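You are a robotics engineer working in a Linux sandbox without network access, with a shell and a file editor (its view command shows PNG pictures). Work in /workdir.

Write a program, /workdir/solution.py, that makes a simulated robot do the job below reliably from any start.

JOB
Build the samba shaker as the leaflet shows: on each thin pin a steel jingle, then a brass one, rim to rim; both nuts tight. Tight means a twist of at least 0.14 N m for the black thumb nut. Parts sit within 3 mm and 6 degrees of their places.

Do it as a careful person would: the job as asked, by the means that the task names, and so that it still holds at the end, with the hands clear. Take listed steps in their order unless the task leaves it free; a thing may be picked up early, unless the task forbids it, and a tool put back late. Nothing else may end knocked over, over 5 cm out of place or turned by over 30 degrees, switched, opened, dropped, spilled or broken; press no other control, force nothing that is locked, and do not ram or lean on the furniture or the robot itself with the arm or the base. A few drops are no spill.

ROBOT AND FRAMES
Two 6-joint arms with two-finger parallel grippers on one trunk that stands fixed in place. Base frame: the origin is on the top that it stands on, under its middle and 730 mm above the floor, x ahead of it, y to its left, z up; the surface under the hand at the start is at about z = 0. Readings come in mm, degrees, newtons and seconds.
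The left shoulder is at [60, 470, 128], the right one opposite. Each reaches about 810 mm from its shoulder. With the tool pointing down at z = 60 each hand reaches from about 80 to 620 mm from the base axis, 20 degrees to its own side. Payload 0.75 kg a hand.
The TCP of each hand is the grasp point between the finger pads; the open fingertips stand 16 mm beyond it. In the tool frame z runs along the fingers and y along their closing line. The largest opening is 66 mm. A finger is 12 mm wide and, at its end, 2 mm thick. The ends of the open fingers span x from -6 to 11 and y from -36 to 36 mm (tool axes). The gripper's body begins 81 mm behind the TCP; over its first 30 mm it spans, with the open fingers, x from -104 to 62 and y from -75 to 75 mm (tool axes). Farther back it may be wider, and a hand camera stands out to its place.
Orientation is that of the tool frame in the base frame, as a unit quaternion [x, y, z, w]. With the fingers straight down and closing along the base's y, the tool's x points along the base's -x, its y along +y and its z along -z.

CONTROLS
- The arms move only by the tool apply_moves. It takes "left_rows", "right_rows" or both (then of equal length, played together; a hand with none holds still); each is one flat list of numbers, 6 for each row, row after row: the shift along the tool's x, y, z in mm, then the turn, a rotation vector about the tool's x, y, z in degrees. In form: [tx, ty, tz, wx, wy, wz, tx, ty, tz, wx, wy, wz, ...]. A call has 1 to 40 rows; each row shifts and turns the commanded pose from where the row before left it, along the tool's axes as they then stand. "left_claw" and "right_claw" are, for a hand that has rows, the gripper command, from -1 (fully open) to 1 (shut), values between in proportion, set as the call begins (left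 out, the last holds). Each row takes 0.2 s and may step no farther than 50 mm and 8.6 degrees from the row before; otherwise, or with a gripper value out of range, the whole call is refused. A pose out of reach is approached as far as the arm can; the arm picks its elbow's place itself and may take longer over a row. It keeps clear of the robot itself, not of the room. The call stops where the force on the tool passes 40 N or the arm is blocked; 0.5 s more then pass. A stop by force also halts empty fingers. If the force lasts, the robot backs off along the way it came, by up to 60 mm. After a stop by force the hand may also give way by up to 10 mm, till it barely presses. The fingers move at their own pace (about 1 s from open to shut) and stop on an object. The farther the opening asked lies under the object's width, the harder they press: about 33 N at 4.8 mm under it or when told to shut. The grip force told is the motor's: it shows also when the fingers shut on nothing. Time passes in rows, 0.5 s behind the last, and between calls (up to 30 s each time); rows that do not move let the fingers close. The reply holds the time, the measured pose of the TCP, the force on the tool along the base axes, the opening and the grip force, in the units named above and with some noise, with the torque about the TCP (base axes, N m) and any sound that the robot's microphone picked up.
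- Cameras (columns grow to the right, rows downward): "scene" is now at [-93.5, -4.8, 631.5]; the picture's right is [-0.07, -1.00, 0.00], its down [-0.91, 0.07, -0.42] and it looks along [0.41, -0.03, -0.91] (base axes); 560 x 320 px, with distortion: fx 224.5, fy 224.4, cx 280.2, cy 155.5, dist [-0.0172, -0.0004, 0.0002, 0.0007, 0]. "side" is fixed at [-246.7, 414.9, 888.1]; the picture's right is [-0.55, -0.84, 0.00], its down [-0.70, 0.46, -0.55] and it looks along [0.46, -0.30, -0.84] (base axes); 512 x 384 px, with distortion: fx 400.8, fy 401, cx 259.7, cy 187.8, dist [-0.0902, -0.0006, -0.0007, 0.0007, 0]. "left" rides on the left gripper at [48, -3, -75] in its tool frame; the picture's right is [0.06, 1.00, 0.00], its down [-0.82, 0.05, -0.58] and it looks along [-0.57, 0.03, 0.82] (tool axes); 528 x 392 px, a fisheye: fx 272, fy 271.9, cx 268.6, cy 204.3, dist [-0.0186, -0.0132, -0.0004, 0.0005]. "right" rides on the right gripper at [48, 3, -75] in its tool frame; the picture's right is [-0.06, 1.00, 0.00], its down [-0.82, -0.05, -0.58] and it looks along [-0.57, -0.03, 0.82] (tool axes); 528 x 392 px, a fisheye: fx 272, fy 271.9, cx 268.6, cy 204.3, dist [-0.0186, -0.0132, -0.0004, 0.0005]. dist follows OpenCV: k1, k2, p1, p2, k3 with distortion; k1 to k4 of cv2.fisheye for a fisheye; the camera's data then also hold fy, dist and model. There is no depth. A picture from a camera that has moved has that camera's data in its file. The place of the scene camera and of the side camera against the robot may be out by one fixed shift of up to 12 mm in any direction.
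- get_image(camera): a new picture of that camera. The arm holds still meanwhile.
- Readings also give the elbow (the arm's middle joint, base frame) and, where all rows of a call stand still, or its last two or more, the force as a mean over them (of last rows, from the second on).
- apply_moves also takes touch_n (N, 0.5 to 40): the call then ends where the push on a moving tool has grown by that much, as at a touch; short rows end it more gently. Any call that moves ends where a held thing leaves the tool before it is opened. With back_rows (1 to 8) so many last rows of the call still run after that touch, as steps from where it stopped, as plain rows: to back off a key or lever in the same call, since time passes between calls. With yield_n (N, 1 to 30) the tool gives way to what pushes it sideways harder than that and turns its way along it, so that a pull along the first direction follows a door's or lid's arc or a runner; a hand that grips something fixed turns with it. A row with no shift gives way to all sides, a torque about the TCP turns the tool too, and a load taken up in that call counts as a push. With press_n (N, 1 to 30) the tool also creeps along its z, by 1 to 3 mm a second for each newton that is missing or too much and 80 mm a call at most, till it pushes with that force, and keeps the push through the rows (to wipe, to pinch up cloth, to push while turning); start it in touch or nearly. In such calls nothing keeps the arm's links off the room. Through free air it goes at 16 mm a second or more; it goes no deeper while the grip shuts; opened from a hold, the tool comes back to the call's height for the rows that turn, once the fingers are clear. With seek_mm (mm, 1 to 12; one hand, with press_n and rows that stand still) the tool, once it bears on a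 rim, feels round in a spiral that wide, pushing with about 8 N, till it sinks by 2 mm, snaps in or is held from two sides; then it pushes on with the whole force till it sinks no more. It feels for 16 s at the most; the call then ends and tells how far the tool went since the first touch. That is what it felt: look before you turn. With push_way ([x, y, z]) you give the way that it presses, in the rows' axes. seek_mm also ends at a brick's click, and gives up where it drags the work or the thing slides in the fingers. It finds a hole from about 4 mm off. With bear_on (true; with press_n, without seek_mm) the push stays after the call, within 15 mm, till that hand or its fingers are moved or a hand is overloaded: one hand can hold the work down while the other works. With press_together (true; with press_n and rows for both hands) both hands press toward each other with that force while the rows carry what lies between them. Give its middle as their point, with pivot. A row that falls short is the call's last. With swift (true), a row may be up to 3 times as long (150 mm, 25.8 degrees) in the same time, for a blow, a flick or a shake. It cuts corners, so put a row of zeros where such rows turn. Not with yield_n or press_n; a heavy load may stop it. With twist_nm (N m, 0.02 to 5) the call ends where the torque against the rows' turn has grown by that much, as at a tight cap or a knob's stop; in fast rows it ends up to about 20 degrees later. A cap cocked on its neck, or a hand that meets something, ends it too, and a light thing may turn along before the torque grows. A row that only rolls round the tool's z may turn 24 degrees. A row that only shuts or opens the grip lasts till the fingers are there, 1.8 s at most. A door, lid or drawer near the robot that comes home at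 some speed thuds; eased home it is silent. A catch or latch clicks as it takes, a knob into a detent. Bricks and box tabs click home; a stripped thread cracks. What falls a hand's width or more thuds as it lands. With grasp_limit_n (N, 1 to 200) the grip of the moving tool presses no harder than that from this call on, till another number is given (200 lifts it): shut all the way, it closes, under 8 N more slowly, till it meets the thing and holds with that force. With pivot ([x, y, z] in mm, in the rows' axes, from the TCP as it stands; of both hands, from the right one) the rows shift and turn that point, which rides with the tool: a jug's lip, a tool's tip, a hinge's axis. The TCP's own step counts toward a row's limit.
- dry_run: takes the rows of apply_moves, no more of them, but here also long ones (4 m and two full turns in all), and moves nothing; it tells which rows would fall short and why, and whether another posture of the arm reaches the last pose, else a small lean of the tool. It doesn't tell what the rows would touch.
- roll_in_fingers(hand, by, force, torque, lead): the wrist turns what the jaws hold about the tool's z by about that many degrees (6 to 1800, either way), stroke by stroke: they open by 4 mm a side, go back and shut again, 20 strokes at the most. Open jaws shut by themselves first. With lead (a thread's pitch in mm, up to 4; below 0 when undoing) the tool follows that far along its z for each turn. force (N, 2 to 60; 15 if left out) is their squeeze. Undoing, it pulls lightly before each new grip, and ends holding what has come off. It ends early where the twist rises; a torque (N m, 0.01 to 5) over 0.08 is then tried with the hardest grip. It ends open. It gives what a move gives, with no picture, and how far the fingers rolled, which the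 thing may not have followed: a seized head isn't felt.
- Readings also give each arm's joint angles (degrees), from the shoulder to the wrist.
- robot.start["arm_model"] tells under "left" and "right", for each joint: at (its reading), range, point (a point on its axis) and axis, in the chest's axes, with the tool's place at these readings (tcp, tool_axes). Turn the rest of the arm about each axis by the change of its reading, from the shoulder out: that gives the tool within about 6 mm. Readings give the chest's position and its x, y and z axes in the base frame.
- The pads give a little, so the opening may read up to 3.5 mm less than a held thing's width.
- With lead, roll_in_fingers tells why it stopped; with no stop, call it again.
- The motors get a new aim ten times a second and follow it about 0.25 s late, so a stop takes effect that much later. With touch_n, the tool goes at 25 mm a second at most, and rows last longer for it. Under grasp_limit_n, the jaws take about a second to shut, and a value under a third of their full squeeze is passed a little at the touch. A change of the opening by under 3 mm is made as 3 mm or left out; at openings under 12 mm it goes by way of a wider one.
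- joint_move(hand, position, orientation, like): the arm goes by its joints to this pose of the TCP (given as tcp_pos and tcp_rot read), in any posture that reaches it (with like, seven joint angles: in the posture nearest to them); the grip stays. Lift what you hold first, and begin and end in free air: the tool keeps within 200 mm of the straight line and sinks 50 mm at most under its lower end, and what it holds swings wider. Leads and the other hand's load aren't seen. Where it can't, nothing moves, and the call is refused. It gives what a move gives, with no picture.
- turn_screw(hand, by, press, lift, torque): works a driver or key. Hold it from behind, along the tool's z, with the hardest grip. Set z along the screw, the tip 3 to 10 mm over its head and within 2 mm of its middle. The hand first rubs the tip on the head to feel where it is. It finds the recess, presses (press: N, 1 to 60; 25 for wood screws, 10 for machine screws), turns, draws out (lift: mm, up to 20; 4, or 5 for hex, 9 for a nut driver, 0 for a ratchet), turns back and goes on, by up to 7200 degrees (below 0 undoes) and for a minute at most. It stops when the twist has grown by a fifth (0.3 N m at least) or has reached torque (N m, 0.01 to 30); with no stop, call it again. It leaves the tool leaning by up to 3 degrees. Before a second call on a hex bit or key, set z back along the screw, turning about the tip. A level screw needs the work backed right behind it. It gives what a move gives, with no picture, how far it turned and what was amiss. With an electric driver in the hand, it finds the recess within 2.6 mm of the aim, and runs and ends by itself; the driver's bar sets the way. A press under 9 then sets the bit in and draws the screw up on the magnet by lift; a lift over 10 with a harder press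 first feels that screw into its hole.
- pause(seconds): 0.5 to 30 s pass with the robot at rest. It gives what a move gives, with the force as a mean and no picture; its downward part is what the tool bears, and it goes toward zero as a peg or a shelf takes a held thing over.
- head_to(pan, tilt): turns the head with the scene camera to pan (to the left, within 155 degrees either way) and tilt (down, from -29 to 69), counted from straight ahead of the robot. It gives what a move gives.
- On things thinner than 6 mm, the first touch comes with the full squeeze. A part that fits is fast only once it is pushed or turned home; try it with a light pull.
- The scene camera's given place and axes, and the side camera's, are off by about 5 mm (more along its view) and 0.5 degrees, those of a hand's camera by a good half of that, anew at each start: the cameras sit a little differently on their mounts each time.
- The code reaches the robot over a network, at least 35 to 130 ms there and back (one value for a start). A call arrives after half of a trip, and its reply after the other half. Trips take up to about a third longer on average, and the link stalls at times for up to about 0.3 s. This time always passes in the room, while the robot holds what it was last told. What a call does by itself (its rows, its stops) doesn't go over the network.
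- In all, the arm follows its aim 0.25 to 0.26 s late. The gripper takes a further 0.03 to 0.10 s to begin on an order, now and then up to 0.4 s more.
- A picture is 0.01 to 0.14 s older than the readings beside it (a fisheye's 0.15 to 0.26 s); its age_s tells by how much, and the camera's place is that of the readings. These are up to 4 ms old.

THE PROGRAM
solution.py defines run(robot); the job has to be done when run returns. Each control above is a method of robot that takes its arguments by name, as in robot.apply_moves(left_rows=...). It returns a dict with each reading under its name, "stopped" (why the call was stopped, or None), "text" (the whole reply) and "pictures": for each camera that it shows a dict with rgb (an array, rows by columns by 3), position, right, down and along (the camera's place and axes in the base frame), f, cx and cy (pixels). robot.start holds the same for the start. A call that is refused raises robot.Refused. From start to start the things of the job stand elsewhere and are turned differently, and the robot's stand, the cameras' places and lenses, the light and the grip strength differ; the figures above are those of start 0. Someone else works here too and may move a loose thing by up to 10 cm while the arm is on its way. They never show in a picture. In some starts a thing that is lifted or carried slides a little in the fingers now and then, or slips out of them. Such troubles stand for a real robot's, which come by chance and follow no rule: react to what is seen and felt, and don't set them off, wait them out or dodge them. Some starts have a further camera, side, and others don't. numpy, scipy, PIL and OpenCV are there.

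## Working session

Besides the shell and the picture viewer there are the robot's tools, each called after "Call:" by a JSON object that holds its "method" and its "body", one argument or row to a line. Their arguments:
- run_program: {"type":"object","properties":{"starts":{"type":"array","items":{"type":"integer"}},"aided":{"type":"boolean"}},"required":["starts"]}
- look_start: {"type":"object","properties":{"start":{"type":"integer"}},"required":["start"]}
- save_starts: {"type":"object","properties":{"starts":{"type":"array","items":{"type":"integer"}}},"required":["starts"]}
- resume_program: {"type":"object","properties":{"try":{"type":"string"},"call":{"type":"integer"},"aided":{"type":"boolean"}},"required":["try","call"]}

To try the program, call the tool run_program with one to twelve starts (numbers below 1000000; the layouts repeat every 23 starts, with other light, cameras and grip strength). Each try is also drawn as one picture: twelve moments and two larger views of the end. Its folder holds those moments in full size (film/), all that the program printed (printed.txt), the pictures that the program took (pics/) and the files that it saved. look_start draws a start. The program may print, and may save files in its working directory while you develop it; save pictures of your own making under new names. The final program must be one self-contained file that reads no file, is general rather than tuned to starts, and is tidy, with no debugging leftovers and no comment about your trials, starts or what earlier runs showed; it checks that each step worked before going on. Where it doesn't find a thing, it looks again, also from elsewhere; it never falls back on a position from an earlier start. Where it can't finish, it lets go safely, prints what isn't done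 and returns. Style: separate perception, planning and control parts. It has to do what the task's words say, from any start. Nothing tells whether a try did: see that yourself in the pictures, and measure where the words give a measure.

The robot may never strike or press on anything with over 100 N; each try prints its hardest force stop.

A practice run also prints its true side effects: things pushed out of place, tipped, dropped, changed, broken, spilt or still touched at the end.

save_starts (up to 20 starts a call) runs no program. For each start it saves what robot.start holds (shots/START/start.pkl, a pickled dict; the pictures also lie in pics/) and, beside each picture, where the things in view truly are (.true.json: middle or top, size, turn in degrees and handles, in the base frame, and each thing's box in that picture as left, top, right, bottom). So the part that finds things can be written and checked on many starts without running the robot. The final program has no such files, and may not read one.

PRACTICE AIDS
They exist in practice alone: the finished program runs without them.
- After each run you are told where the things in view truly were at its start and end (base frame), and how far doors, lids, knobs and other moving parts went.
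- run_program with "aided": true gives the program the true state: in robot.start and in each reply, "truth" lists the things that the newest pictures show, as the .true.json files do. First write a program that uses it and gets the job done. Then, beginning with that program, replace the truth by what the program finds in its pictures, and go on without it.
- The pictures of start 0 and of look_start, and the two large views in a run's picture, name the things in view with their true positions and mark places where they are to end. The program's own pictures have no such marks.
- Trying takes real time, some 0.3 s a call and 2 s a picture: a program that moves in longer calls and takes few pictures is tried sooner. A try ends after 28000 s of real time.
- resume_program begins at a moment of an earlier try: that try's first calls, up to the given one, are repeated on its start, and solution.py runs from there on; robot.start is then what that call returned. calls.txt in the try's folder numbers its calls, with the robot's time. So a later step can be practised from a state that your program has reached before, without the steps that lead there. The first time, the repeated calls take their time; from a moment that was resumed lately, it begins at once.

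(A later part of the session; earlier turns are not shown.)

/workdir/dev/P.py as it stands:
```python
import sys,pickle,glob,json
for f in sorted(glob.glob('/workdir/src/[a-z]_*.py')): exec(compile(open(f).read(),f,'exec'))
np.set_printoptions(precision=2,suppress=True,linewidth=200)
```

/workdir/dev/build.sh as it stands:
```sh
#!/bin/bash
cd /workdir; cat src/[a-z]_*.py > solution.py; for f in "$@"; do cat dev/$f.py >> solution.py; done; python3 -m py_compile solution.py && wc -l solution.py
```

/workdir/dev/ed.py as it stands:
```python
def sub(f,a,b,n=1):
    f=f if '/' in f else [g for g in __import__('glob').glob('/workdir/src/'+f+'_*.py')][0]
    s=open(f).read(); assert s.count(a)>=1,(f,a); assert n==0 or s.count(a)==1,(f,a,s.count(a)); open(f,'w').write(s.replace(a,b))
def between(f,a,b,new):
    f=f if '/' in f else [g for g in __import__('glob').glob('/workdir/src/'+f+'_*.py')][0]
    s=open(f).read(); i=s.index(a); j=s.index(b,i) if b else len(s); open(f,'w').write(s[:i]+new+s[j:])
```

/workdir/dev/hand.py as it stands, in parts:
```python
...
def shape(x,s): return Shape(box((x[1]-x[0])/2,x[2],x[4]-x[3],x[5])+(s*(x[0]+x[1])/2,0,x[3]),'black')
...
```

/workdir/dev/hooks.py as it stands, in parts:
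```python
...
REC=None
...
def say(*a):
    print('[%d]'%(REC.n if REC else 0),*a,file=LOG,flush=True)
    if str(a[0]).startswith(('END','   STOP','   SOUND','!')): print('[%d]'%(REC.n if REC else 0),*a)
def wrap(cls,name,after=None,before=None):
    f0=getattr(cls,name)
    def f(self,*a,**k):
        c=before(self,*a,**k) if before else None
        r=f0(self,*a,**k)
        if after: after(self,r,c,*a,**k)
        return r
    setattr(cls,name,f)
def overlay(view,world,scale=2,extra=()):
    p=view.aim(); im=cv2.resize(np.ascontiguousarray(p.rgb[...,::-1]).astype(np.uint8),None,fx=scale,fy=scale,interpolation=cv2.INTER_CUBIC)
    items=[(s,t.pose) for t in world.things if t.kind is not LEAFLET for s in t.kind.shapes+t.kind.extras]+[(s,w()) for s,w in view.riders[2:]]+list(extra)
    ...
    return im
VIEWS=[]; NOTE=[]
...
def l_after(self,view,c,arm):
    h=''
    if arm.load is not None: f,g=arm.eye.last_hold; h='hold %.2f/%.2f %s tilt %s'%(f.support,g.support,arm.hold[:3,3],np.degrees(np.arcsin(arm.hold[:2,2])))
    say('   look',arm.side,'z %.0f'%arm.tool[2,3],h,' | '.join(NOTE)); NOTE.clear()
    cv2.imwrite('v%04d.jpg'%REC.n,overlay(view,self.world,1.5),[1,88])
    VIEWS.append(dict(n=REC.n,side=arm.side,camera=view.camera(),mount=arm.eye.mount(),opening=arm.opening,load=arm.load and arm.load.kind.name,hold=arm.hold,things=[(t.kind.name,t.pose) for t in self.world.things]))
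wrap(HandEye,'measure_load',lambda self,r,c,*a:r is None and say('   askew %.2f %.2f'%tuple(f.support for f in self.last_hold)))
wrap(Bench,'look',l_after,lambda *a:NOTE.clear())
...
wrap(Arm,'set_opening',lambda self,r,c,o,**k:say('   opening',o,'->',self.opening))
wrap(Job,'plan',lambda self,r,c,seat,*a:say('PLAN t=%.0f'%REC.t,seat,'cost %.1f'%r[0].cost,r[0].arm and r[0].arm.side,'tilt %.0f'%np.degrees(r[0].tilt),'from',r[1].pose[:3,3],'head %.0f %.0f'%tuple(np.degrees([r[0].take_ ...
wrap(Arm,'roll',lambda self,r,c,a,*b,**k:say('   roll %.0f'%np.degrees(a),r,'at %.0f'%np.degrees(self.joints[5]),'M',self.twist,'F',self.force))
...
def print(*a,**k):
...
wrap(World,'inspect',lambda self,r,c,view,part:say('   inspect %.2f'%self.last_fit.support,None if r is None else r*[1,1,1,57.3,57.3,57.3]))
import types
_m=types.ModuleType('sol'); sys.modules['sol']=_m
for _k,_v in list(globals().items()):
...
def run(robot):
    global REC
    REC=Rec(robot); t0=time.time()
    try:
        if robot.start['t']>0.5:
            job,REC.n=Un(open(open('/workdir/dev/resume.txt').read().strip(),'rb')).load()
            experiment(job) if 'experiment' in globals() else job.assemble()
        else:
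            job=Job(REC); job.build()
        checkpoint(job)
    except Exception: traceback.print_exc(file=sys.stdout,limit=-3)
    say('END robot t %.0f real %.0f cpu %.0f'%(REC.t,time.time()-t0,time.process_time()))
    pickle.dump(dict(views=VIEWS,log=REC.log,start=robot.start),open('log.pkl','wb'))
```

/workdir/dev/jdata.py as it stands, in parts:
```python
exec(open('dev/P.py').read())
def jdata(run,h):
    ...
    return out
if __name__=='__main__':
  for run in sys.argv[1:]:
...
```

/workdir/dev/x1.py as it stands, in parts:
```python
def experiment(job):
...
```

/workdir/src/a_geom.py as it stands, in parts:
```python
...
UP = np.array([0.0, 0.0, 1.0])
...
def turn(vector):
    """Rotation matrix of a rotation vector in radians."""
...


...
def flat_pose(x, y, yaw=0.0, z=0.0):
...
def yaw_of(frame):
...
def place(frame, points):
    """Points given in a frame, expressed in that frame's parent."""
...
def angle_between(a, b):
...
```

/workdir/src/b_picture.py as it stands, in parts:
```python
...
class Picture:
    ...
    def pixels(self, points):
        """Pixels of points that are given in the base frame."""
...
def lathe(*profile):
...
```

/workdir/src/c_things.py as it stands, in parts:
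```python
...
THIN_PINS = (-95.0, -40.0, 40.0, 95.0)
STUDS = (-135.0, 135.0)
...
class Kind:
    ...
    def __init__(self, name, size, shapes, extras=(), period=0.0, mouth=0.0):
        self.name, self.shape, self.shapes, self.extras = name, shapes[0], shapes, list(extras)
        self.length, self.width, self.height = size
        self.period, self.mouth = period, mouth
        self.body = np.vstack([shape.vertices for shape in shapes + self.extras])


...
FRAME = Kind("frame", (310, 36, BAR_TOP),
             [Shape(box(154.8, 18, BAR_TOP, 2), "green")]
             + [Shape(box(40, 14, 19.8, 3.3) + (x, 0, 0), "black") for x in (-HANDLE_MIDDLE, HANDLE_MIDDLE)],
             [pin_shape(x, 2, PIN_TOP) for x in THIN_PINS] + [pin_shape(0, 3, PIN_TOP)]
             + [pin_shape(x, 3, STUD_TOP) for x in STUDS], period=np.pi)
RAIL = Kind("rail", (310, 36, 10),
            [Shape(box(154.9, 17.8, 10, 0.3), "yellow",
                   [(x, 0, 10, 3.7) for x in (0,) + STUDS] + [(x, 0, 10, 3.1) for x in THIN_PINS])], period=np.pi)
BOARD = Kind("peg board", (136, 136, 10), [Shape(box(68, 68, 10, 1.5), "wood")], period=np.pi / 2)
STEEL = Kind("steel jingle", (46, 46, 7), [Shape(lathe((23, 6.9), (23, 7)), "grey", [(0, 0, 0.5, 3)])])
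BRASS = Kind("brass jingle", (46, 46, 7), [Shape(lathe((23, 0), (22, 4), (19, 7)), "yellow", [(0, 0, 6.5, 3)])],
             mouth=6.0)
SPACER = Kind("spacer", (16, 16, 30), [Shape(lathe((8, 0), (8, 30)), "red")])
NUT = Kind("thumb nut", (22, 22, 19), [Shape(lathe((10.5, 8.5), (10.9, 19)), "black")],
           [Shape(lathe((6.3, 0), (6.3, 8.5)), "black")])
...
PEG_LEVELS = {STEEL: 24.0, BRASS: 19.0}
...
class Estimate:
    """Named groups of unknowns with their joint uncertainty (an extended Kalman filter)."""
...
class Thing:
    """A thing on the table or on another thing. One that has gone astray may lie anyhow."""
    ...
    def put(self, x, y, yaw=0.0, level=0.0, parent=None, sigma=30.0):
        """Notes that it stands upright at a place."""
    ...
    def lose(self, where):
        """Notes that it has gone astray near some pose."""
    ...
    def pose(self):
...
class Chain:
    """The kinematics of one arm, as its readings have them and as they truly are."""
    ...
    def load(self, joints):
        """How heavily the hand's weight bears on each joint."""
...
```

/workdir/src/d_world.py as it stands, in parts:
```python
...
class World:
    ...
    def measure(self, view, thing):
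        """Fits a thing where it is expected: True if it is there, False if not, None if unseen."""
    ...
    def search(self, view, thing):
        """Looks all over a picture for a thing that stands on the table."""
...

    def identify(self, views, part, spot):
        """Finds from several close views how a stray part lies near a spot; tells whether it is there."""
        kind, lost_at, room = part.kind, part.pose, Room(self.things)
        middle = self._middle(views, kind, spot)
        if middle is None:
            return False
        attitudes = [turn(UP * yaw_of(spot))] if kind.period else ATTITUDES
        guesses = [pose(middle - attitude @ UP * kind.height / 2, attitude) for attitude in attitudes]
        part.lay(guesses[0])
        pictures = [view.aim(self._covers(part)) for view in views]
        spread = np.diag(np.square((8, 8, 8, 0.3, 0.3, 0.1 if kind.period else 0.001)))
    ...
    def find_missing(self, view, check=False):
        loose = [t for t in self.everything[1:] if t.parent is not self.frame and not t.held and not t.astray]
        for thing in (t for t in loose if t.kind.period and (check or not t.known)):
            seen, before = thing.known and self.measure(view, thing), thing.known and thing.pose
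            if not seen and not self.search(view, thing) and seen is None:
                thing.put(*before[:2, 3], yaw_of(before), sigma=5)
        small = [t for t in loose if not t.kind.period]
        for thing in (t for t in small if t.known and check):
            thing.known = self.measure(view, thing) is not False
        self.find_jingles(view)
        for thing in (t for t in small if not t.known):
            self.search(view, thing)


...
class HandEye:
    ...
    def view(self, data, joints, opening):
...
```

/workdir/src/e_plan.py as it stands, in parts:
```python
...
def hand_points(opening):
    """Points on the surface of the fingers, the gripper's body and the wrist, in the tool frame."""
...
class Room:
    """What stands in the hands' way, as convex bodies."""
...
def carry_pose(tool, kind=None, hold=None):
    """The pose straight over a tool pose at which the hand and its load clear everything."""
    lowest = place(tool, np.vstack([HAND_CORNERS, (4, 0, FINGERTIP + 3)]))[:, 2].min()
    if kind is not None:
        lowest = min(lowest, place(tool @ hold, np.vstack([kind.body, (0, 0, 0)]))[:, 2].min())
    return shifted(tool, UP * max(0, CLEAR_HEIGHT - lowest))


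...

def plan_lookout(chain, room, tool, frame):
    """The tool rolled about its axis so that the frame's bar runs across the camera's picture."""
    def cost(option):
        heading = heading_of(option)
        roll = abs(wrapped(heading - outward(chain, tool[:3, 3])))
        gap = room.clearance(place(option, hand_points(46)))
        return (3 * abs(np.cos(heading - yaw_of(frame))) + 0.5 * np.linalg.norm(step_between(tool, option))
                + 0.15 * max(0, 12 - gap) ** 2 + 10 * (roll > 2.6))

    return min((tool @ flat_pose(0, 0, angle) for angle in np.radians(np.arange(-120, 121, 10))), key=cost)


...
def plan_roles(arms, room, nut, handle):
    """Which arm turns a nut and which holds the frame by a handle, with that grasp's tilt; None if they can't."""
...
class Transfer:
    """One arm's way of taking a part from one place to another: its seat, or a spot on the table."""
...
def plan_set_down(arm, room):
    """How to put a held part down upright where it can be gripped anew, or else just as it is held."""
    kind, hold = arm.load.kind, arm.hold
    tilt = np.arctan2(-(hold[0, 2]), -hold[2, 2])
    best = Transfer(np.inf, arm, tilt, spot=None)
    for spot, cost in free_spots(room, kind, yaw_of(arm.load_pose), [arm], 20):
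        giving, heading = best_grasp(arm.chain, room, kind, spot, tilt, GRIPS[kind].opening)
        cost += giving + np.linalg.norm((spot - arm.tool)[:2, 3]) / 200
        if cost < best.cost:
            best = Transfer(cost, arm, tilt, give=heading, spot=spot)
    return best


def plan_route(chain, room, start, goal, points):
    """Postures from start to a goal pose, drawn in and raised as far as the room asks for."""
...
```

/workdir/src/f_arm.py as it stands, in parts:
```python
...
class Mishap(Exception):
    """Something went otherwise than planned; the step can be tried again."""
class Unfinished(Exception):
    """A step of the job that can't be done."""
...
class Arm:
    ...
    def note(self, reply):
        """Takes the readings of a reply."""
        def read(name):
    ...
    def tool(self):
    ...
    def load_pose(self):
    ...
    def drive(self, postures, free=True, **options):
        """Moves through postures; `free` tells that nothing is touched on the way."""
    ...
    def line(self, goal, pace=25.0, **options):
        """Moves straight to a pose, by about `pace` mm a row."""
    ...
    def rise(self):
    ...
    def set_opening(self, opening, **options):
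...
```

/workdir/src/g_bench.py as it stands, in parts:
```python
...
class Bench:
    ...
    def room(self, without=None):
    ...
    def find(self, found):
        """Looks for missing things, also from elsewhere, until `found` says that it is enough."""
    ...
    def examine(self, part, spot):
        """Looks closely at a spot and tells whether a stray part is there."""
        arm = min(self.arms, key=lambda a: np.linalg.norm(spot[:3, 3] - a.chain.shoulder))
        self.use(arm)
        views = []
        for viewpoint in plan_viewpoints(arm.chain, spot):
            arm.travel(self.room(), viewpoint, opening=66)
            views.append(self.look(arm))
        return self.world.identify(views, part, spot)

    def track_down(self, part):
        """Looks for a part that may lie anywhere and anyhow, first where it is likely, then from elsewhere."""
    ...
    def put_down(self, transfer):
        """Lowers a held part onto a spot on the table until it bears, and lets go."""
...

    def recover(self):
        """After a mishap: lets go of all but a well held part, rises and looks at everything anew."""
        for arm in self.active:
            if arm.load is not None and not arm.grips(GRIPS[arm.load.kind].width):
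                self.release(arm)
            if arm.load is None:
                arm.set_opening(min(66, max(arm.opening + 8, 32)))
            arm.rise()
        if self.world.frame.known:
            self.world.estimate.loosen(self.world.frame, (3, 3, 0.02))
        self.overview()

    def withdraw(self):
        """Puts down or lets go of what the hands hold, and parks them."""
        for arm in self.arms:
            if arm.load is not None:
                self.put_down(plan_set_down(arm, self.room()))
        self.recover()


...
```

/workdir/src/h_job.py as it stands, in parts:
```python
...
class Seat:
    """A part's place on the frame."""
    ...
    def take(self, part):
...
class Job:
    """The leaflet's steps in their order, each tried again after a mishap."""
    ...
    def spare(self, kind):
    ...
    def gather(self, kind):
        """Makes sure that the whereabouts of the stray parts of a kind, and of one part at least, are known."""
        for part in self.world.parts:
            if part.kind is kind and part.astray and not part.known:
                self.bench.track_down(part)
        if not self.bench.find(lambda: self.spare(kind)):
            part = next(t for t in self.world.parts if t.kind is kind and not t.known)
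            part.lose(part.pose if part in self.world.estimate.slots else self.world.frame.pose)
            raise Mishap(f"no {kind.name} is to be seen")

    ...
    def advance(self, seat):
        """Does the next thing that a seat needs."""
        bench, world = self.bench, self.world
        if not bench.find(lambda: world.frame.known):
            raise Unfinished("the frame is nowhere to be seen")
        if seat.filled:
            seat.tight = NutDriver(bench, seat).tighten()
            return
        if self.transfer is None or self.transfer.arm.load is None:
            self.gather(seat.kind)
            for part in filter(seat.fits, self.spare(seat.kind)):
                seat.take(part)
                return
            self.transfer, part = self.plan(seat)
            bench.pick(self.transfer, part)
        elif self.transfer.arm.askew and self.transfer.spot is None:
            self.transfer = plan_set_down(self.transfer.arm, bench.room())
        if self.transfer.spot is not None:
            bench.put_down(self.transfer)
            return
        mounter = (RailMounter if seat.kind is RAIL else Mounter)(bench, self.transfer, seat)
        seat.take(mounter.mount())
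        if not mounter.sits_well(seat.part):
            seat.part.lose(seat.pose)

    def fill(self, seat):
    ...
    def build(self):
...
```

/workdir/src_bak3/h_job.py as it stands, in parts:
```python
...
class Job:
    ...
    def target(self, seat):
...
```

```bash
cd /workdir && cat > /tmp/e3.py <<'E'
exec(open('dev/ed.py').read())
sub('c','''        self.body = np.vstack([shape.vertices for shape in shapes + self.extras])''',
'''        self.body = np.vstack([shape.vertices for shape in shapes + self.extras] + [lathe((self.width / 3, 0))])''')
sub('e','place(tool @ hold, np.vstack([kind.body, (0, 0, 0)]))','place(tool @ hold, kind.body)')
sub('e','''    """How to put a held part down upright where it can be gripped anew, or else just as it is held."""
    kind, hold = arm.load.kind, arm.hold
    tilt = np.arctan2(-(hold[0, 2]), -hold[2, 2])
    best = Transfer(np.inf, arm, tilt, spot=None)
''','''    """How to put a held part down upright where it can be gripped anew."""
    kind, tilt, best = arm.load.kind, np.arctan2(-arm.hold[0, 2], -arm.hold[2, 2]), Transfer()
''')
sub('g','''    def recover(self):''','''    def set_down(self, arm):
        transfer = plan_set_down(arm, self.room())
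        if transfer.spot is None:
            raise Mishap(f"there is no room to put the {arm.load.kind.name} down")
        self.put_down(transfer)

    def recover(self):''')
sub('g','self.put_down(plan_set_down(arm, self.room()))','self.set_down(arm)')
sub('h','''            self.transfer = plan_set_down(self.transfer.arm, bench.room())
''','''            bench.set_down(self.transfer.arm)
            return
''')
between('h','        for part in self.world.parts:\n            if part.kind is kind and part.astray','    def plan','''        missing = [t for t in self.world.parts if t.kind is kind and not t.known]
        if not any(t.astray for t in missing) and not self.bench.find(lambda: self.spare(kind)):
            missing[0].lose(self.world.frame.pose)
        for part in (t for t in missing if t.astray):
            self.bench.track_down(part)
        if not self.bench.find(lambda: self.spare(kind)):
            raise Unfinished(f"no {kind.name} is to be seen")

''')
sub('d','''    def identify(self, views, part, spot):''','''    def identify(self, views, part, spot, room):''')
sub('d','kind, lost_at, room = part.kind, part.pose, Room(self.things)','kind, lost_at = part.kind, part.pose')
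sub('g','self.world.identify(views, part, spot)','self.world.identify(views, part, spot, self.room())')
sub('d','''            seen, before = thing.known and self.measure(view, thing), thing.known and thing.pose
            if not seen and not self.search(view, thing) and seen is None:
                thing.put(*before[:2, 3], yaw_of(before), sigma=5)
''','''            seen = thing.known and self.measure(view, thing)
            before = thing.pose if thing.known and (seen is None or self.rail.astray) else None
            if not seen and not self.search(view, thing) and before is not None:
                thing.put(*before[:2, 3], yaw_of(before), sigma=5)
''')
H='/workdir/dev/hooks.py'
sub(H,'self.target(seat)[:3,3]','seat.pose[:3,3]')
sub(H,"'via %s'%r[0].spot[:3,3]","'via %s lean %.0f'%(r[0].spot[:3,3],angle_between(r[0].spot[:3,2],UP))")
sub(H,"r is None and say('   askew","r[0] is None and say('   askew")
sub(H,"import types\n","""def truth_near(name,c):
    t=[e for e in REC.log if e[1]=='get_image'][-1][3].get('truth')
    if not t: return ''
    t=t['things'] if isinstance(t,dict) else t
    x=[x for x in t if name in x['name']]
    if not x: return 'truth none'
    x=min(x,key=lambda x:np.linalg.norm(x['centre']-c)); return 'truth %s tilt %d yaw %d'%([int(v) for v in x['centre']],x['tilt'],x['yaw'])
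IDENT=[]
def i_before(self,views,part,spot,room):
    self.last_fits=None
    IDENT.append(dict(n=REC.n,kind=part.kind.name,spot=spot,views=[v.n for v in views],cameras=[v.camera() for v in views],tools=[v.riders[0][1]() for v in views],table=views[0].picture.table,things=[(t.kind.name,t.pose,t.parent is self.frame) for t in self.things]))
def i_after(self,r,c,views,part,spot,room):
    mid=place(part.pose,UP*part.kind.height/2) if r else spot[:3,3]
    fits=sorted(self.last_fits or [],key=lambda e:-e[0]); shown=[]
    for m,f in fits:
        if all(angle_between(f.pose[:3,2],g.pose[:3,2])>25 for _,g in shown): shown.append((m,f))
    say('! IDENT',part.kind.name,r,mid,'lean %.0f'%angle_between(part.pose[:3,2],UP),'|',' '.join('%.2f/%.2f@%.0f'%(m,f.support,angle_between(f.pose[:3,2],UP)) for m,f in shown[:3]),'|',truth_near(part.kind.name,mid))
    ims=[]
    for v in views:
        im=overlay(v,self,2); x,y=np.clip((v.picture.pixels(mid)*2).astype(int),130,[1056-130,784-130]); ims.append(im[y-130:y+130,x-130:x+130])
    cv2.imwrite('i%04d.jpg'%REC.n,np.hstack(ims),[1,90])
wrap(World,'identify',i_after,i_before)
import types
""")
sub(H,"    say('   look',arm.side","    view.n=REC.n; say('   look',arm.side")
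sub(H,"pickle.dump(dict(views=VIEWS,","pickle.dump(dict(ident=IDENT,views=VIEWS,")
sub(H,"""            experiment(job) if 'experiment' in globals() else job.assemble()
""","""            if 'experiment' in globals(): experiment(job)
            else: job.bench.calibrate=lambda:None; job.build()
""")
E
python3 /tmp/e3.py && cat > dev/x3.py <<'E'

# ---- injected drops
RNG=None; DROPPED=set()
_travel=Arm.travel
def travel(self,room,goal,**o):
    global RNG
    if RNG is None: RNG=np.random.default_rng(int(abs(REC.start['left_tcp_pos'][0])*10))
    p=self.load
    if p is not None and id(p) not in DROPPED:
        DROPPED.add(id(p))
        if RNG.random()<{STEEL:.5,BRASS:.5,SPACER:.7,NUT:1,RAIL:.6}[p.kind]:
            self.rise(); ps=plan_route(self.chain,room,self.joints,goal,hand_points(self.opening))
            self.drive(ps[:int(RNG.uniform(.15,.95)*len(ps))+1])
            try: self.line(self.tool@pose(rotation=turn(RNG.normal(0,.02 if p.kind is RAIL else .13,3))))
            except Mishap: pass
            self.set_opening(66); self.note(self.robot.pause(seconds=1.5))
            raise Mishap('DROP %s at %s'%(p.kind.name,self.load_pose[:3,3]))
    return _travel(self,room,goal,**o)
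Arm.travel=travel
def assemble(self):
    for seat in self.seats:
        try:
            if not seat.done: self.fill(seat)
        except Unfinished as u:
            print('FAILED',u); self.bench.withdraw()
Job.assemble=assemble
E
dev/build.sh hooks x3; cat > /tmp/t1.py <<'E'
exec(open('dev/P.py').read())
import time
KN={'green shaker frame':FRAME,'steel jingle':STEEL,'brass jingle':BRASS,'red spacer':SPACER,'yellow top rail':RAIL,'black thumb nut':NUT,'jingle peg board':BOARD}
class A: pass
def setup(s):
    st=pickle.load(open(f'shots/{s}/start.pkl','rb')); E=Estimate(); arms=[]
    for side in('left','right'):
        a=A(); a.side=side; a.chain=Chain(E,st,side); arms.append(a)
    T=[]
    for f in sorted(glob.glob(f'shots/{s}/pics/*.true.json')):
        t=json.load(open(f)); t=t['things'] if isinstance(t,dict) else t
        for x in t:
            if x['name'] in KN and not any(u.kind is KN[x['name']] and np.linalg.norm(u.pose[:2,3]-x['centre'][:2])<3 for u in T):
                k=KN[x['name']]; u=Thing(E,k); u.put(*x['centre'][:2],np.radians(x['yaw']),PEG_LEVELS.get(k,0)); T.append(u)
    return arms,T
if __name__=='__main__':
  for s in map(int,sys.argv[1:]):
    arms,T=setup(s); fr=[t for t in T if t.kind is FRAME][0]; out=[]; t0=time.time()
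    steps=((STEEL,THIN_PINS,12),(BRASS,THIN_PINS,19),(SPACER,(0.0,)+STUDS,12),(RAIL,(0.0,),42),(NUT,STUDS,57.4))
    for k,xs,lv in steps:
        for x in xs:
            seat=Seat(fr,k,x,lv); ps=[t for t in T if t.kind is k and t.parent is None]
            if not ps: out.append('?'); continue
            for pl in (plan_mounting,plan_relay):
                tr,p=min(((pl(arms,Room([u for u in T if u is not t]),k,t.pose,seat.pose),t) for t in ps),key=lambda e:e[0].cost)
                if tr.cost<np.inf: break
            out.append('%s%s%.0f/%.0f'%('' if pl is plan_mounting else 'v',tr.arm and tr.arm.side[0].upper(),np.degrees(tr.tilt),tr.cost)); seat.take(p)
            if k is NUT:
                r=plan_roles(arms,Room(T),seat.pose,fr.pose@flat_pose(-np.sign(x)*195,0)); out.append('[%s]'%(r and r[0].side[0]+'%.0f'%np.degrees(r[2])))
    print(s,' '.join(out),'%.0fs'%(time.time()-t0),flush=True)
E
cp /tmp/t1.py dev/plans.py; (python3 dev/plans.py $(seq 0 2 22) > /tmp/p0.txt 2>&1 &  python3 dev/plans.py $(seq 1 2 21) > /tmp/p1.txt 2>&1; wait); sort -n /tmp/p0.txt /tmp/p1.txt
```

```text
2179 solution.py
0 L0/2 L0/2 L0/2 L0/2 R13/7 R0/6 R0/6 R0/6 L0/2 L0/2 R0/2 L0/3 R25/8 [l0] L25/10 [r0] 11s
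1 L0/3 L0/3 L13/4 L25/8 R13/8 R0/6 R0/6 R0/6 R0/2 L0/2 R0/3 R0/4 R19/5 [l0] R0/2 [r0] 11s
2 L0/2 L0/3 L7/4 L25/9 R0/6 R0/6 R0/6 R0/6 L0/2 L0/3 R0/3 R0/4 R7/2 [l0] R0/2 [r0] 13s
3 L0/3 L0/3 L0/3 L13/4 R13/10 R0/8 R0/8 R0/8 L0/2 L0/3 R7/3 L0/3 R25/6 [l0] R0/2 [r0] 8s
4 vL0/5 L13/4 L0/3 L0/3 R0/6 R0/6 R0/7 R7/7 L7/3 R0/3 L0/3 R0/4 R0/2 [r0] R19/5 [l0] 37s
5 L7/3 L19/6 vL0/6 vL0/6 R0/6 R0/6 R0/6 R0/6 R0/2 L0/3 vL7/6 R0/4 R0/2 [l0] R0/2 [r0] 36s
6 L7/3 L19/5 R25/9 vL7/6 R0/6 R0/6 R0/6 R0/6 R0/2 R0/2 R0/3 R0/3 R0/2 [l0] R0/2 [r0] 17s
7 L0/3 L0/3 L19/5 vL0/5 R0/6 R0/6 R0/6 R0/6 R0/2 L0/2 R0/2 R0/4 R0/2 [l0] R0/2 [r0] 15s
8 L0/3 L7/3 R25/9 vL0/6 R0/6 R0/6 R0/6 R0/6 R0/2 L0/2 vL19/8 R0/2 R0/2 [l0] R0/2 [r0] 22s
9 L0/3 L7/3 L25/7 vL0/5 R0/6 R0/6 R0/6 R0/6 R0/2 L0/2 R0/2 R0/4 R0/2 [l0] R0/2 [r0] 16s
10 L0/3 L0/2 L0/2 L0/2 R0/7 R0/7 R25/11 vR0/9 L0/3 R0/2 L7/3 R13/5 R0/2 [r0] vR0/4 [l0] 24s
11 L0/2 L0/3 L0/3 L13/4 R25/14 R7/9 R0/8 R0/8 R0/2 L0/3 R7/4 L0/4 L13/4 [l0] R0/2 [r0] 9s
12 L0/3 L7/3 L7/3 L19/6 R19/9 R7/7 R0/7 R0/6 R0/2 L0/3 R0/3 L13/5 vR0/5 [l0] R13/4 [r0] 23s
13 L0/3 L0/3 L7/3 L19/6 R7/7 R0/6 R0/6 R0/6 R0/2 L0/3 R7/3 R0/4 L0/3 [l0] R0/2 [r0] 9s
14 L0/2 L0/2 L0/3 L0/3 R19/8 R7/6 R0/6 R0/6 R0/2 L0/2 R7/3 L0/3 L0/3 [l0] R0/2 [r0] 9s
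15 L0/3 L13/5 R25/9 vL0/8 R0/6 R0/6 R0/6 R0/6 R0/2 L0/2 R13/5 R0/4 R0/2 [l0] R0/3 [r0] 19s
16 L0/3 L0/2 L0/2 L0/2 R0/6 R0/6 R7/7 R25/10 R0/2 L0/3 L0/2 R0/3 R0/2 [r0] L7/9 [l0] 8s
17 L0/2 L0/2 L0/2 L0/3 R13/7 R0/6 R0/6 R0/6 R0/2 L0/2 L25/14 R0/4 L0/4 [l0] R7/3 [r0] 10s
18 vL0/5 L13/4 L0/3 L0/3 R0/6 R0/6 R0/6 R0/7 L7/2 R0/2 L0/3 L7/4 R0/2 [r0] L0/3 [l0] 40s
19 L0/2 L0/3 L7/3 L25/7 R0/6 R0/6 R0/6 R0/6 R0/2 L0/2 vL0/5 R0/3 L0/3 [l0] R0/3 [r0] 18s
20 L0/2 L0/2 L0/3 L13/4 R13/7 R0/6 R0/6 R0/6 R0/2 L0/2 R0/2 R0/4 L0/3 [l0] R0/2 [r0] 9s
21 L0/3 L0/3 L19/5 vL0/6 R7/7 R0/6 R0/6 R0/6 R0/2 L0/3 vL0/5 R19/6 L0/3 [l0] R0/2 [r0] 23s
22 L0/3 L13/4 vL0/6 vL0/6 R0/6 R0/6 R0/6 R0/6 R0/2 R7/3 R25/7 R0/4 R7/3 [l0] R0/2 [r0] 29s
```

Call:
{"method": "run_program", "body": {
  "starts": [0,2,3,11],
  "aided": true
}}

```text
start 0: the program ran to its end; ended at 15 s after 9 calls; force stops 0; side effects: none; picture: runs/023_start0/film.png
truly, at the start (base frame, mm): green shaker frame middle [161.0, 28.0, 32.0], turned -89.0 degrees; steel jingle middle [250.0, 341.0, 28.0], turned -82.0 degrees; steel jingle middle [328.0, 352.0, 28.0], turned -82.0 degrees; steel jingle middle [262.0, 264.0, 28.0], turned -82.0 degrees; steel jingle middle [339.0, 275.0, 28.0], turned -82.0 degrees; brass jingle middle [232.0, -213.0, 23.0], turned -89.0 degrees; brass jingle middle [310.0, -211.0, 23.0], turned -89.0 degrees; brass jingle middle [234.0, -291.0, 23.0], turned -89.0 degrees; brass jingle middle [312.0, -289.0, 23.0], turned -89.0 degrees; red spacer middle [97.0, 279.0, 15.0], turned -53.0 degrees; red spacer middle [340.0, 80.0, 15.0], turned 118.0 degrees; red spacer middle [294.0, -365.0, 15.0], turned 46.0 degrees; yellow top rail middle [286.0, 45.0, 5.0],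 turned -86.0 degrees; black thumb nut middle [163.0, -361.0, 10.0], turned -109.0 degrees; black thumb nut middle [70.0, 40.0, 10.0], turned -79.0 degrees; shaker leaflet middle [495.0, -55.0, 133.0], turned -92.0 degrees
truly, at the end (base frame, mm): green shaker frame middle [161.0, 28.0, 32.0], turned -89.0 degrees; steel jingle middle [250.0, 341.0, 28.0], turned -82.0 degrees; steel jingle middle [328.0, 352.0, 28.0], turned -82.0 degrees; steel jingle middle [262.0, 264.0, 28.0], turned -82.0 degrees; steel jingle middle [339.0, 275.0, 28.0], turned -82.0 degrees; brass jingle middle [232.0, -213.0, 23.0], turned -89.0 degrees; brass jingle middle [310.0, -211.0, 23.0], turned -89.0 degrees; brass jingle middle [234.0, -291.0, 23.0], turned -89.0 degrees; brass jingle middle [312.0, -289.0, 23.0], turned -89.0 degrees; red spacer middle [97.0, 279.0, 15.0], turned -53.0 degrees; red spacer middle [340.0, 80.0, 15.0], turned 118.0 degrees; red spacer middle [294.0, -365.0, 15.0], turned 46.0 degrees; yellow top rail middle [286.0, 45.0, 5.0], turned -86.0 degrees; black thumb nut middle [163.0, -361.0, 10.0], turned -109.0 degrees; black thumb nut middle [70.0, 40.0, 10.0], turned -79.0 degrees; tube rattle middle [535.0, 600.0, 70.0], turned -90.0 degrees
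[2] ! Giving up: the right arm doesn't reach that far
[9] ! Not done: the steel jingle at -95 mm along the frame
[9] ! Not done: the steel jingle at -40 mm along the frame
[9] ! Not done: the steel jingle at +40 mm along the frame
[9] ! Not done: the steel jingle at +95 mm along the frame
[9] ! Not done: the brass jingle at -95 mm along the frame
[9] ! Not done: the brass jingle at -40 mm along the frame
[9] ! Not done: the brass jingle at +40 mm along the frame
[9] ! Not done: the brass jingle at +95 mm along the frame
[9] ! Not done: the spacer at +0 mm along the frame
[9] ! Not done: the spacer at -135 mm along the frame
[9] ! Not done: the spacer at +135 mm along the frame
[9] ! Not done: the rail at +0 mm along the frame
[9] ! Not done: the thumb nut at -135 mm along the frame
[9] ! Not done: the thumb nut at +135 mm along the frame
[9] END robot t 15 real 13 cpu 1

start 2: the program ran to its end; ended at 1570 s after 936 calls; force stops 0; side effects: none; picture: runs/023_start2/film.png
truly, at the start (base frame, mm): green shaker frame middle [215.0, -50.0, 32.0], turned -90.0 degrees; steel jingle middle [304.0, 275.0, 28.0], turned -99.0 degrees; steel jingle middle [381.0, 264.0, 28.0], turned -99.0 degrees; steel jingle middle [292.0, 198.0, 28.0], turned -99.0 degrees; steel jingle middle [370.0, 187.0, 28.0], turned -99.0 degrees; brass jingle middle [294.0, -301.0, 23.0], turned -83.0 degrees; brass jingle middle [371.0, -291.0, 23.0], turned -83.0 degrees; brass jingle middle [303.0, -379.0, 23.0], turned -83.0 degrees; brass jingle middle [381.0, -369.0, 23.0], turned -83.0 degrees; red spacer middle [108.0, 335.0, 15.0], turned 36.0 degrees; red spacer middle [109.0, -78.0, 15.0], turned 13.0 degrees; red spacer middle [168.0, -124.0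, 15.0], turned -23.0 degrees; yellow top rail middle [352.0, -46.0, 5.0], turned -75.0 degrees; black thumb nut middle [222.0, -466.0, 10.0], turned -110.0 degrees; black thumb nut middle [120.0, -38.0, 10.0], turned -8.0 degrees; jingle peg board middle [337.0, 231.0, 16.0], turned -99.0 degrees
truly, at the end (base frame, mm): green shaker frame middle [215.0, -46.0, 32.0], turned -91.0 degrees; steel jingle middle [214.0, -141.0, 16.0], turned 11.0 degrees; steel jingle middle [215.0, -6.0, 16.0], turned -153.0 degrees; steel jingle middle [215.0, -87.0, 16.0], turned -135.0 degrees; steel jingle middle [216.0, 50.0, 16.0], turned -151.0 degrees; brass jingle middle [215.0, -86.0, 23.0], turned -30.0 degrees; brass jingle middle [216.0, 50.0, 23.0], turned -31.0 degrees; brass jingle middle [214.0, -140.0, 23.0], turned 86.0 degrees; brass jingle middle [215.0, -5.0, 23.0], turned -17.0 degrees; red spacer middle [214.0, -46.0, 27.0], turned 37.0 degrees; red spacer middle [213.0, -182.0, 27.0], turned 1.0 degrees; red spacer middle [217.0, 89.0, 27.0], turned 81.0 degrees; yellow top rail middle [215.0, -46.0, 46.0], turned -91.0 degrees; black thumb nut middle [213.0, -181.0, 61.0], turned 5.0 degrees; black thumb nut middle [216.0, 89.0, 61.0], turned -168.0 degrees; jingle peg board middle [335.0, -337.0, 16.0], turned -83.0 degrees
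[49]    SOUND ['heard: thud']
[50] ! Trying again: DROP steel jingle at [ 243.3 -111.6   88.5]
[64] ! IDENT steel jingle True [ 246.5 -117.9    9.7] lean 20 | 0.81/0.81@20 0.62/0.71@159 0.31/0.34@70 | truth [247, -120, 11] tilt 20 yaw -80
[206] ! Trying again: DROP brass jingle at [ 300.8 -322.6   90.8]
[220] ! IDENT brass jingle True [ 299.7 -335.6   22.8] lean 20 | 0.75/0.75@20 0.56/0.68@164 -0.05/0.26@86 | truth [302, -338, 22] tilt 22 yaw -78
[449]    SOUND ['heard: thud']
[450] ! Trying again: DROP spacer at [175.4 -82.8  85.7]
[464] ! IDENT spacer True [ 146.1 -218.1    7.1] lean 89 | 0.97/0.99@89 0.97/0.99@91 0.30/0.49@132 | truth [147, -220, 7] tilt 90 yaw -5
[496] ! IDENT spacer True [420.1 399.5  15. ] lean 0 | 0.98/1.00@0 0.98/1.00@180 0.48/0.49@28 | 
[582] ! Trying again: DROP thumb nut at [ 223.9 -198.4   85.5]
[596] ! IDENT thumb nut True [ 258.7 -213.2   10.6] lean 89 | 0.74/0.74@89 0.50/0.58@36 0.49/0.58@5 | truth [260, -215, 11] tilt 90 yaw -159
[628] ! IDENT thumb nut True [  52.7 -142.9   10.5] lean 91 | 0.76/0.77@91 0.51/0.59@6 0.50/0.59@26 | truth [54, -145, 11] tilt 90 yaw -110
[666] ! IDENT thumb nut True [  69.1 -148.9    9.5] lean 0 | 0.77/0.80@6 0.63/0.68@27 0.60/0.64@50 | truth [72, -153, 10] tilt 0 yaw 45
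[778] ! snug 0.25 friction 0.06 level 52.1
[804]    SOUND ['heard: thud']
[805] ! Trying again: DROP thumb nut at [141.1 -16.8  87.2]
[819] ! IDENT thumb nut True [118.6 -52.8   9.6] lean 50 | 0.87/0.91@50 0.76/0.84@17 0.56/0.62@39 | truth [119, -56, 10] tilt 54 yaw -17
[923] ! snug 0.19 friction 0.07 level 52.1
[936] END robot t 1570 real 3200 cpu 130

start 3: the program ran to its end; ended at 4400 s after 2299 calls; force stops 0; side effects: none; picture: runs/023_start3/film.png
truly, at the start (base frame, mm): green shaker frame middle [265.0, 0.0, 32.0], turned -90.0 degrees; steel jingle middle [354.0, 312.0, 28.0], turned -99.0 degrees; steel jingle middle [431.0, 299.0, 28.0], turned -99.0 degrees; steel jingle middle [342.0, 235.0, 28.0], turned -99.0 degrees; steel jingle middle [419.0, 222.0, 28.0], turned -99.0 degrees; brass jingle middle [328.0, -175.0, 23.0], turned -88.0 degrees; brass jingle middle [406.0, -173.0, 23.0], turned -88.0 degrees; brass jingle middle [331.0, -253.0, 23.0], turned -88.0 degrees; brass jingle middle [409.0, -250.0, 23.0], turned -88.0 degrees; red spacer middle [386.0, 115.0, 15.0], turned -44.0 degrees; red spacer middle [250.0, 322.0, 15.0], turned -93.0 degrees; red spacer middle [560.0, -232.0, 15.0], turned 54.0 degrees; yellow top rail middle [131.0, -57.0, 5.0], turned 99.0 degrees; black thumb nut middle [186.0, -297.0, 10.0], turned 80.0 degrees; black thumb nut middle [423.0, -331.0, 10.0], turned -39.0 degrees; jingle peg board middle [369.0, -213.0, 16.0], turned -88.0 degrees
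truly, at the end (base frame, mm): green shaker frame middle [252.0, -3.0, 32.0], turned -90.0 degrees; steel jingle middle [252.0, 38.0, 16.0], turned 76.0 degrees; steel jingle middle [251.0, 92.0, 16.0], turned -136.0 degrees; brass jingle middle [405.0, -470.0, 4.0], turned 80.0 degrees; brass jingle middle [407.0, -131.0, 4.0], turned 164.0 degrees; brass jingle middle [251.0, -97.0, 23.0], turned -52.0 degrees; brass jingle middle [252.0, -42.0, 23.0], turned -91.0 degrees; red spacer middle [412.0, 105.0, 15.0], turned -20.0 degrees; red spacer middle [397.0, -341.0, 7.0], turned -85.0 degrees; yellow top rail middle [252.0, -4.0, 47.0], turned 90.0 degrees; black thumb nut middle [251.0, -138.0, 57.0], turned -135.0 degrees; black thumb nut middle [252.0, 132.0, 67.0], turned 167.0 degrees; tube rattle middle [635.0, 600.0, 70.0], turned -90.0 degrees; jingle peg board middle [385.0, 271.0, 16.0], turned -97.0 degrees
 thumb nut False [312.5  77.1   0. ] lean 63 | 0.40/0.45@46 0.31/0.39@22 0.28/0.37@32 | truth [307, 74, 10] tilt 54 yaw -131
[1952] ! IDENT thumb nut False [244.1  29.    0. ] lean 63 | 0.17/0.27@50 0.13/0.30@59 0.11/0.27@19 | truth [307, 74, 10] tilt 54 yaw -131
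[1961] ! IDENT thumb nut False [245.2  79.8   0. ] lean 63 | 0.42/0.52@39 0.21/0.23@44 0.16/0.21@76 | truth [307, 74, 10] tilt 54 yaw -131
[1972] ! IDENT thumb nut False [ 253.5 -244.6    0. ] lean 63 |  | truth [253, -136, 57] tilt 0 yaw -136
[1981] ! IDENT thumb nut False [ 271.3 -212.8    0. ] lean 63 |  | truth [253, -136, 57] tilt 0 yaw -136
[1990] ! IDENT thumb nut False [ 188.9 -545.9    0. ] lean 63 | 0.08/0.10@106 -0.07/0.22@113 -0.10/0.24@30 | truth [253, -136, 57] tilt 0 yaw -136
[2009] ! IDENT thumb nut False [47.8 16.9  0. ] lean 63 | 0.01/0.21@89 -0.09/0.23@116 -0.14/0.20@4 | truth [253, -136, 57] tilt 0 yaw -136
[2023] ! IDENT thumb nut False [ 159.3 -457.     0. ] lean 63 | -0.09/0.00@90 -0.09/0.00@90 -0.11/0.00@40 | truth [253, -136, 57] tilt 0 yaw -136
[2025] ! Trying again: row 1 steps farther than a row can; nothing moved
[2039] ! IDENT thumb nut False [244.1  40.7   0. ] lean 63 | 0.41/0.52@31 0.34/0.40@156 0.17/0.17@99 | truth [307, 74, 10] tilt 54 yaw -131
[2048] ! IDENT thumb nut True [304.6  75.7  11.4] lean 63 | 0.51/0.52@63 0.37/0.41@166 0.18/0.25@37 | truth [307, 74, 10] tilt 54 yaw -131
[2080] ! IDENT thumb nut True [120.9 149.3   7.3] lean 10 | 0.74/0.80@10 0.56/0.63@50 0.55/0.63@33 | truth [124, 149, 10] tilt 0 yaw 138
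[2086] ! Trying again: the thumb nut is not where it was
[2100] ! IDENT thumb nut False [237.5  93.4   0. ] lean 10 | 0.09/0.12@148 0.04/0.08@96 0.04/0.08@139 | truth [117, 241, 10] tilt 0 yaw 138
[2109] ! IDENT thumb nut True [114.5 240.5   6.9] lean 11 | 0.73/0.80@11 0.56/0.65@46 0.46/0.48@148 | truth [117, 241, 10] tilt 0 yaw 138
[2236] ! Trying again: the thumb nut at +135 mm along the frame doesn't go on
[2263] ! IDENT thumb nut True [393.6 425.7   9.5] lean 0 | 0.97/0.98@3 0.69/0.70@47 0.61/0.62@54 | truth [397, 426, 10] tilt 0 yaw -147
[2295] ! FAILED the thumb nut at +135 mm along the frame could not be fitted
[2299] ! Not done: the brass jingle at +40 mm along the frame
[2299] ! Not done: the brass jingle at +95 mm along the frame
[2299] ! Not done: the spacer at -135 mm along the frame
[2299] ! Not done: the spacer at +135 mm along the frame
[2299] ! Not done: the thumb nut at +135 mm along the frame
[2299] END robot t 4400 real 5321 cpu 803

start 11: the program ran to its end; ended at 2529 s after 1649 calls; force stops 1, the hardest at 40 N; side effects: none; picture: runs/023_start11/film.png
truly, at the start (base frame, mm): green shaker frame middle [286.0, 22.0, 32.0], turned -95.0 degrees; steel jingle middle [288.0, 396.0, 28.0], turned -65.0 degrees; steel jingle middle [359.0, 429.0, 28.0], turned -65.0 degrees; steel jingle middle [321.0, 326.0, 28.0], turned -65.0 degrees; steel jingle middle [392.0, 359.0, 28.0], turned -65.0 degrees; brass jingle middle [395.0, -155.0, 23.0], turned -90.0 degrees; brass jingle middle [473.0, -155.0, 23.0], turned -90.0 degrees; brass jingle middle [395.0, -233.0, 23.0], turned -90.0 degrees; brass jingle middle [473.0, -233.0, 23.0], turned -90.0 degrees; red spacer middle [68.0, 87.0, 15.0], turned -65.0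 degrees; red spacer middle [212.0, -2.0, 15.0], turned 48.0 degrees; red spacer middle [363.0, -348.0, 15.0], turned -44.0 degrees; yellow top rail middle [444.0, 105.0, 5.0], turned -86.0 degrees; black thumb nut middle [242.0, -360.0, 10.0], turned 10.0 degrees; black thumb nut middle [72.0, -123.0, 10.0], turned 31.0 degrees; jingle peg board middle [434.0, -194.0, 16.0], turned -90.0 degrees
truly, at the end (base frame, mm): green shaker frame middle [284.0, 18.0, 32.0], turned -96.0 degrees; steel jingle middle [274.0, -75.0, 16.0], turned -142.0 degrees; steel jingle middle [279.0, -22.0, 16.0], turned 151.0 degrees; steel jingle middle [288.0, 59.0, 16.0], turned -126.0 degrees; steel jingle middle [294.0, 112.0, 16.0], turned -141.0 degrees; brass jingle middle [274.0, -75.0, 23.0], turned 158.0 degrees; brass jingle middle [293.0, 113.0, 23.0], turned -36.0 degrees; brass jingle middle [280.0, -20.0, 23.0], turned 17.0 degrees; brass jingle middle [287.0, 58.0, 23.0], turned -68.0 degrees; red spacer middle [297.0, 154.0, 27.0], turned 166.0 degrees; red spacer middle [271.0, -117.0, 27.0], turned 46.0 degrees; red spacer middle [284.0, 18.0, 27.0], turned -92.0 degrees; yellow top rail middle [284.0, 18.0, 46.0], turned -96.0 degrees; black thumb nut middle [271.0, -116.0, 61.0], turned -28.0 degrees; black thumb nut middle [297.0, 153.0, 61.0], turned -110.0 degrees; jingle peg board middle [337.0, 379.0, 16.0], turned -65.0 degrees
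 -269.6   79.2]
[889] ! IDENT thumb nut True [ 282.  -262.2    7.8] lean 23 | 0.63/0.71@23 0.58/0.65@23 0.57/0.66@35 | truth [281, -262, 10] tilt 54 yaw -7
[1001] ! Trying again: the thumb nut at -135 mm along the frame doesn't go on
[1033] ! IDENT thumb nut True [ 384.5 -423.5   11.4] lean 90 | 0.77/0.78@90 0.50/0.59@24 0.45/0.54@21 | truth [384, -426, 11] tilt 90 yaw -81
[1039] ! Trying again: the thumb nut is not where it was
[1053] ! IDENT thumb nut True [ 385.1 -423.3   11.2] lean 89 | 0.80/0.81@89 0.53/0.60@1 0.43/0.53@26 | truth [384, -426, 11] tilt 90 yaw -81
[1056] ! Trying again: the thumb nut is not where it was
[1069] ! IDENT thumb nut True [ 385.2 -423.2   11. ] lean 89 | 0.79/0.79@89 0.52/0.59@2 0.43/0.53@24 | truth [384, -426, 11] tilt 90 yaw -81
[1103] ! IDENT thumb nut True [ 469.7 -422.4    9.5] lean 0 | 0.91/0.93@2 0.76/0.79@29 0.66/0.67@54 | truth [467, -425, 10] tilt 0 yaw -72
[1229] ! snug 0.28 friction 0.04 level 52.1
[1255] ! Trying again: DROP thumb nut at [287.2 100.   89.7]
[1269] ! IDENT thumb nut True [287.6  97.4  63.7] lean 32 | 0.57/0.57@32 0.53/0.54@27 0.43/0.46@36 | truth [289, 99, 61] tilt 0 yaw 101
[1359] ! IDENT thumb nut True [414.4 -39.7   9.9] lean 88 | 0.73/0.74@88 0.45/0.57@11 0.45/0.56@44 | truth [414, -42, 11] tilt 90 yaw 139
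[1383]    SOUND ['heard: thud']
[1395] ! IDENT thumb nut False [254.1 246.6   0. ] lean 3 |  | truth [141, 28, 11] tilt 90 yaw 16
[1397] ! Trying again: row 1 steps farther than a row can; nothing moved
[1411] ! IDENT thumb nut True [141.1  27.9  11.5] lean 91 | 0.73/0.74@91 0.41/0.50@12 0.41/0.50@15 | truth [141, 28, 11] tilt 90 yaw 16
[1445] ! IDENT thumb nut True [111.3 146.3  10.7] lean 90 | 0.81/0.81@90 0.61/0.68@3 0.54/0.61@26 | truth [112, 146, 11] tilt 90 yaw 115
[1474] ! IDENT thumb nut True [110.2 167.3  11. ] lean 91 | 0.71/0.72@91 0.45/0.55@12 0.41/0.44@96 | truth [111, 168, 11] tilt 90 yaw -159
[1497]    STOPPED apply_moves stopped in row 3 (left hand): the force on the tool passed its limit at 40 N (the readings are from after the stop); the commanded pose is now the measured one
[1497] ! Trying again: stopped in row 3 (left hand): the force on the tool passed its limit at 40 N (the readings are from after the stop); the commanded pose is now the measured one
[1524] ! IDENT thumb nut True [117.5 136.4   9.5] lean 0 | 0.80/0.83@4 0.62/0.66@24 0.60/0.62@48 | truth [119, 137, 10] tilt 0 yaw -126
[1636] ! snug 0.25 friction 0.06 level 52.1
[1649] END robot t 2529 real 4216 cpu 283
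```

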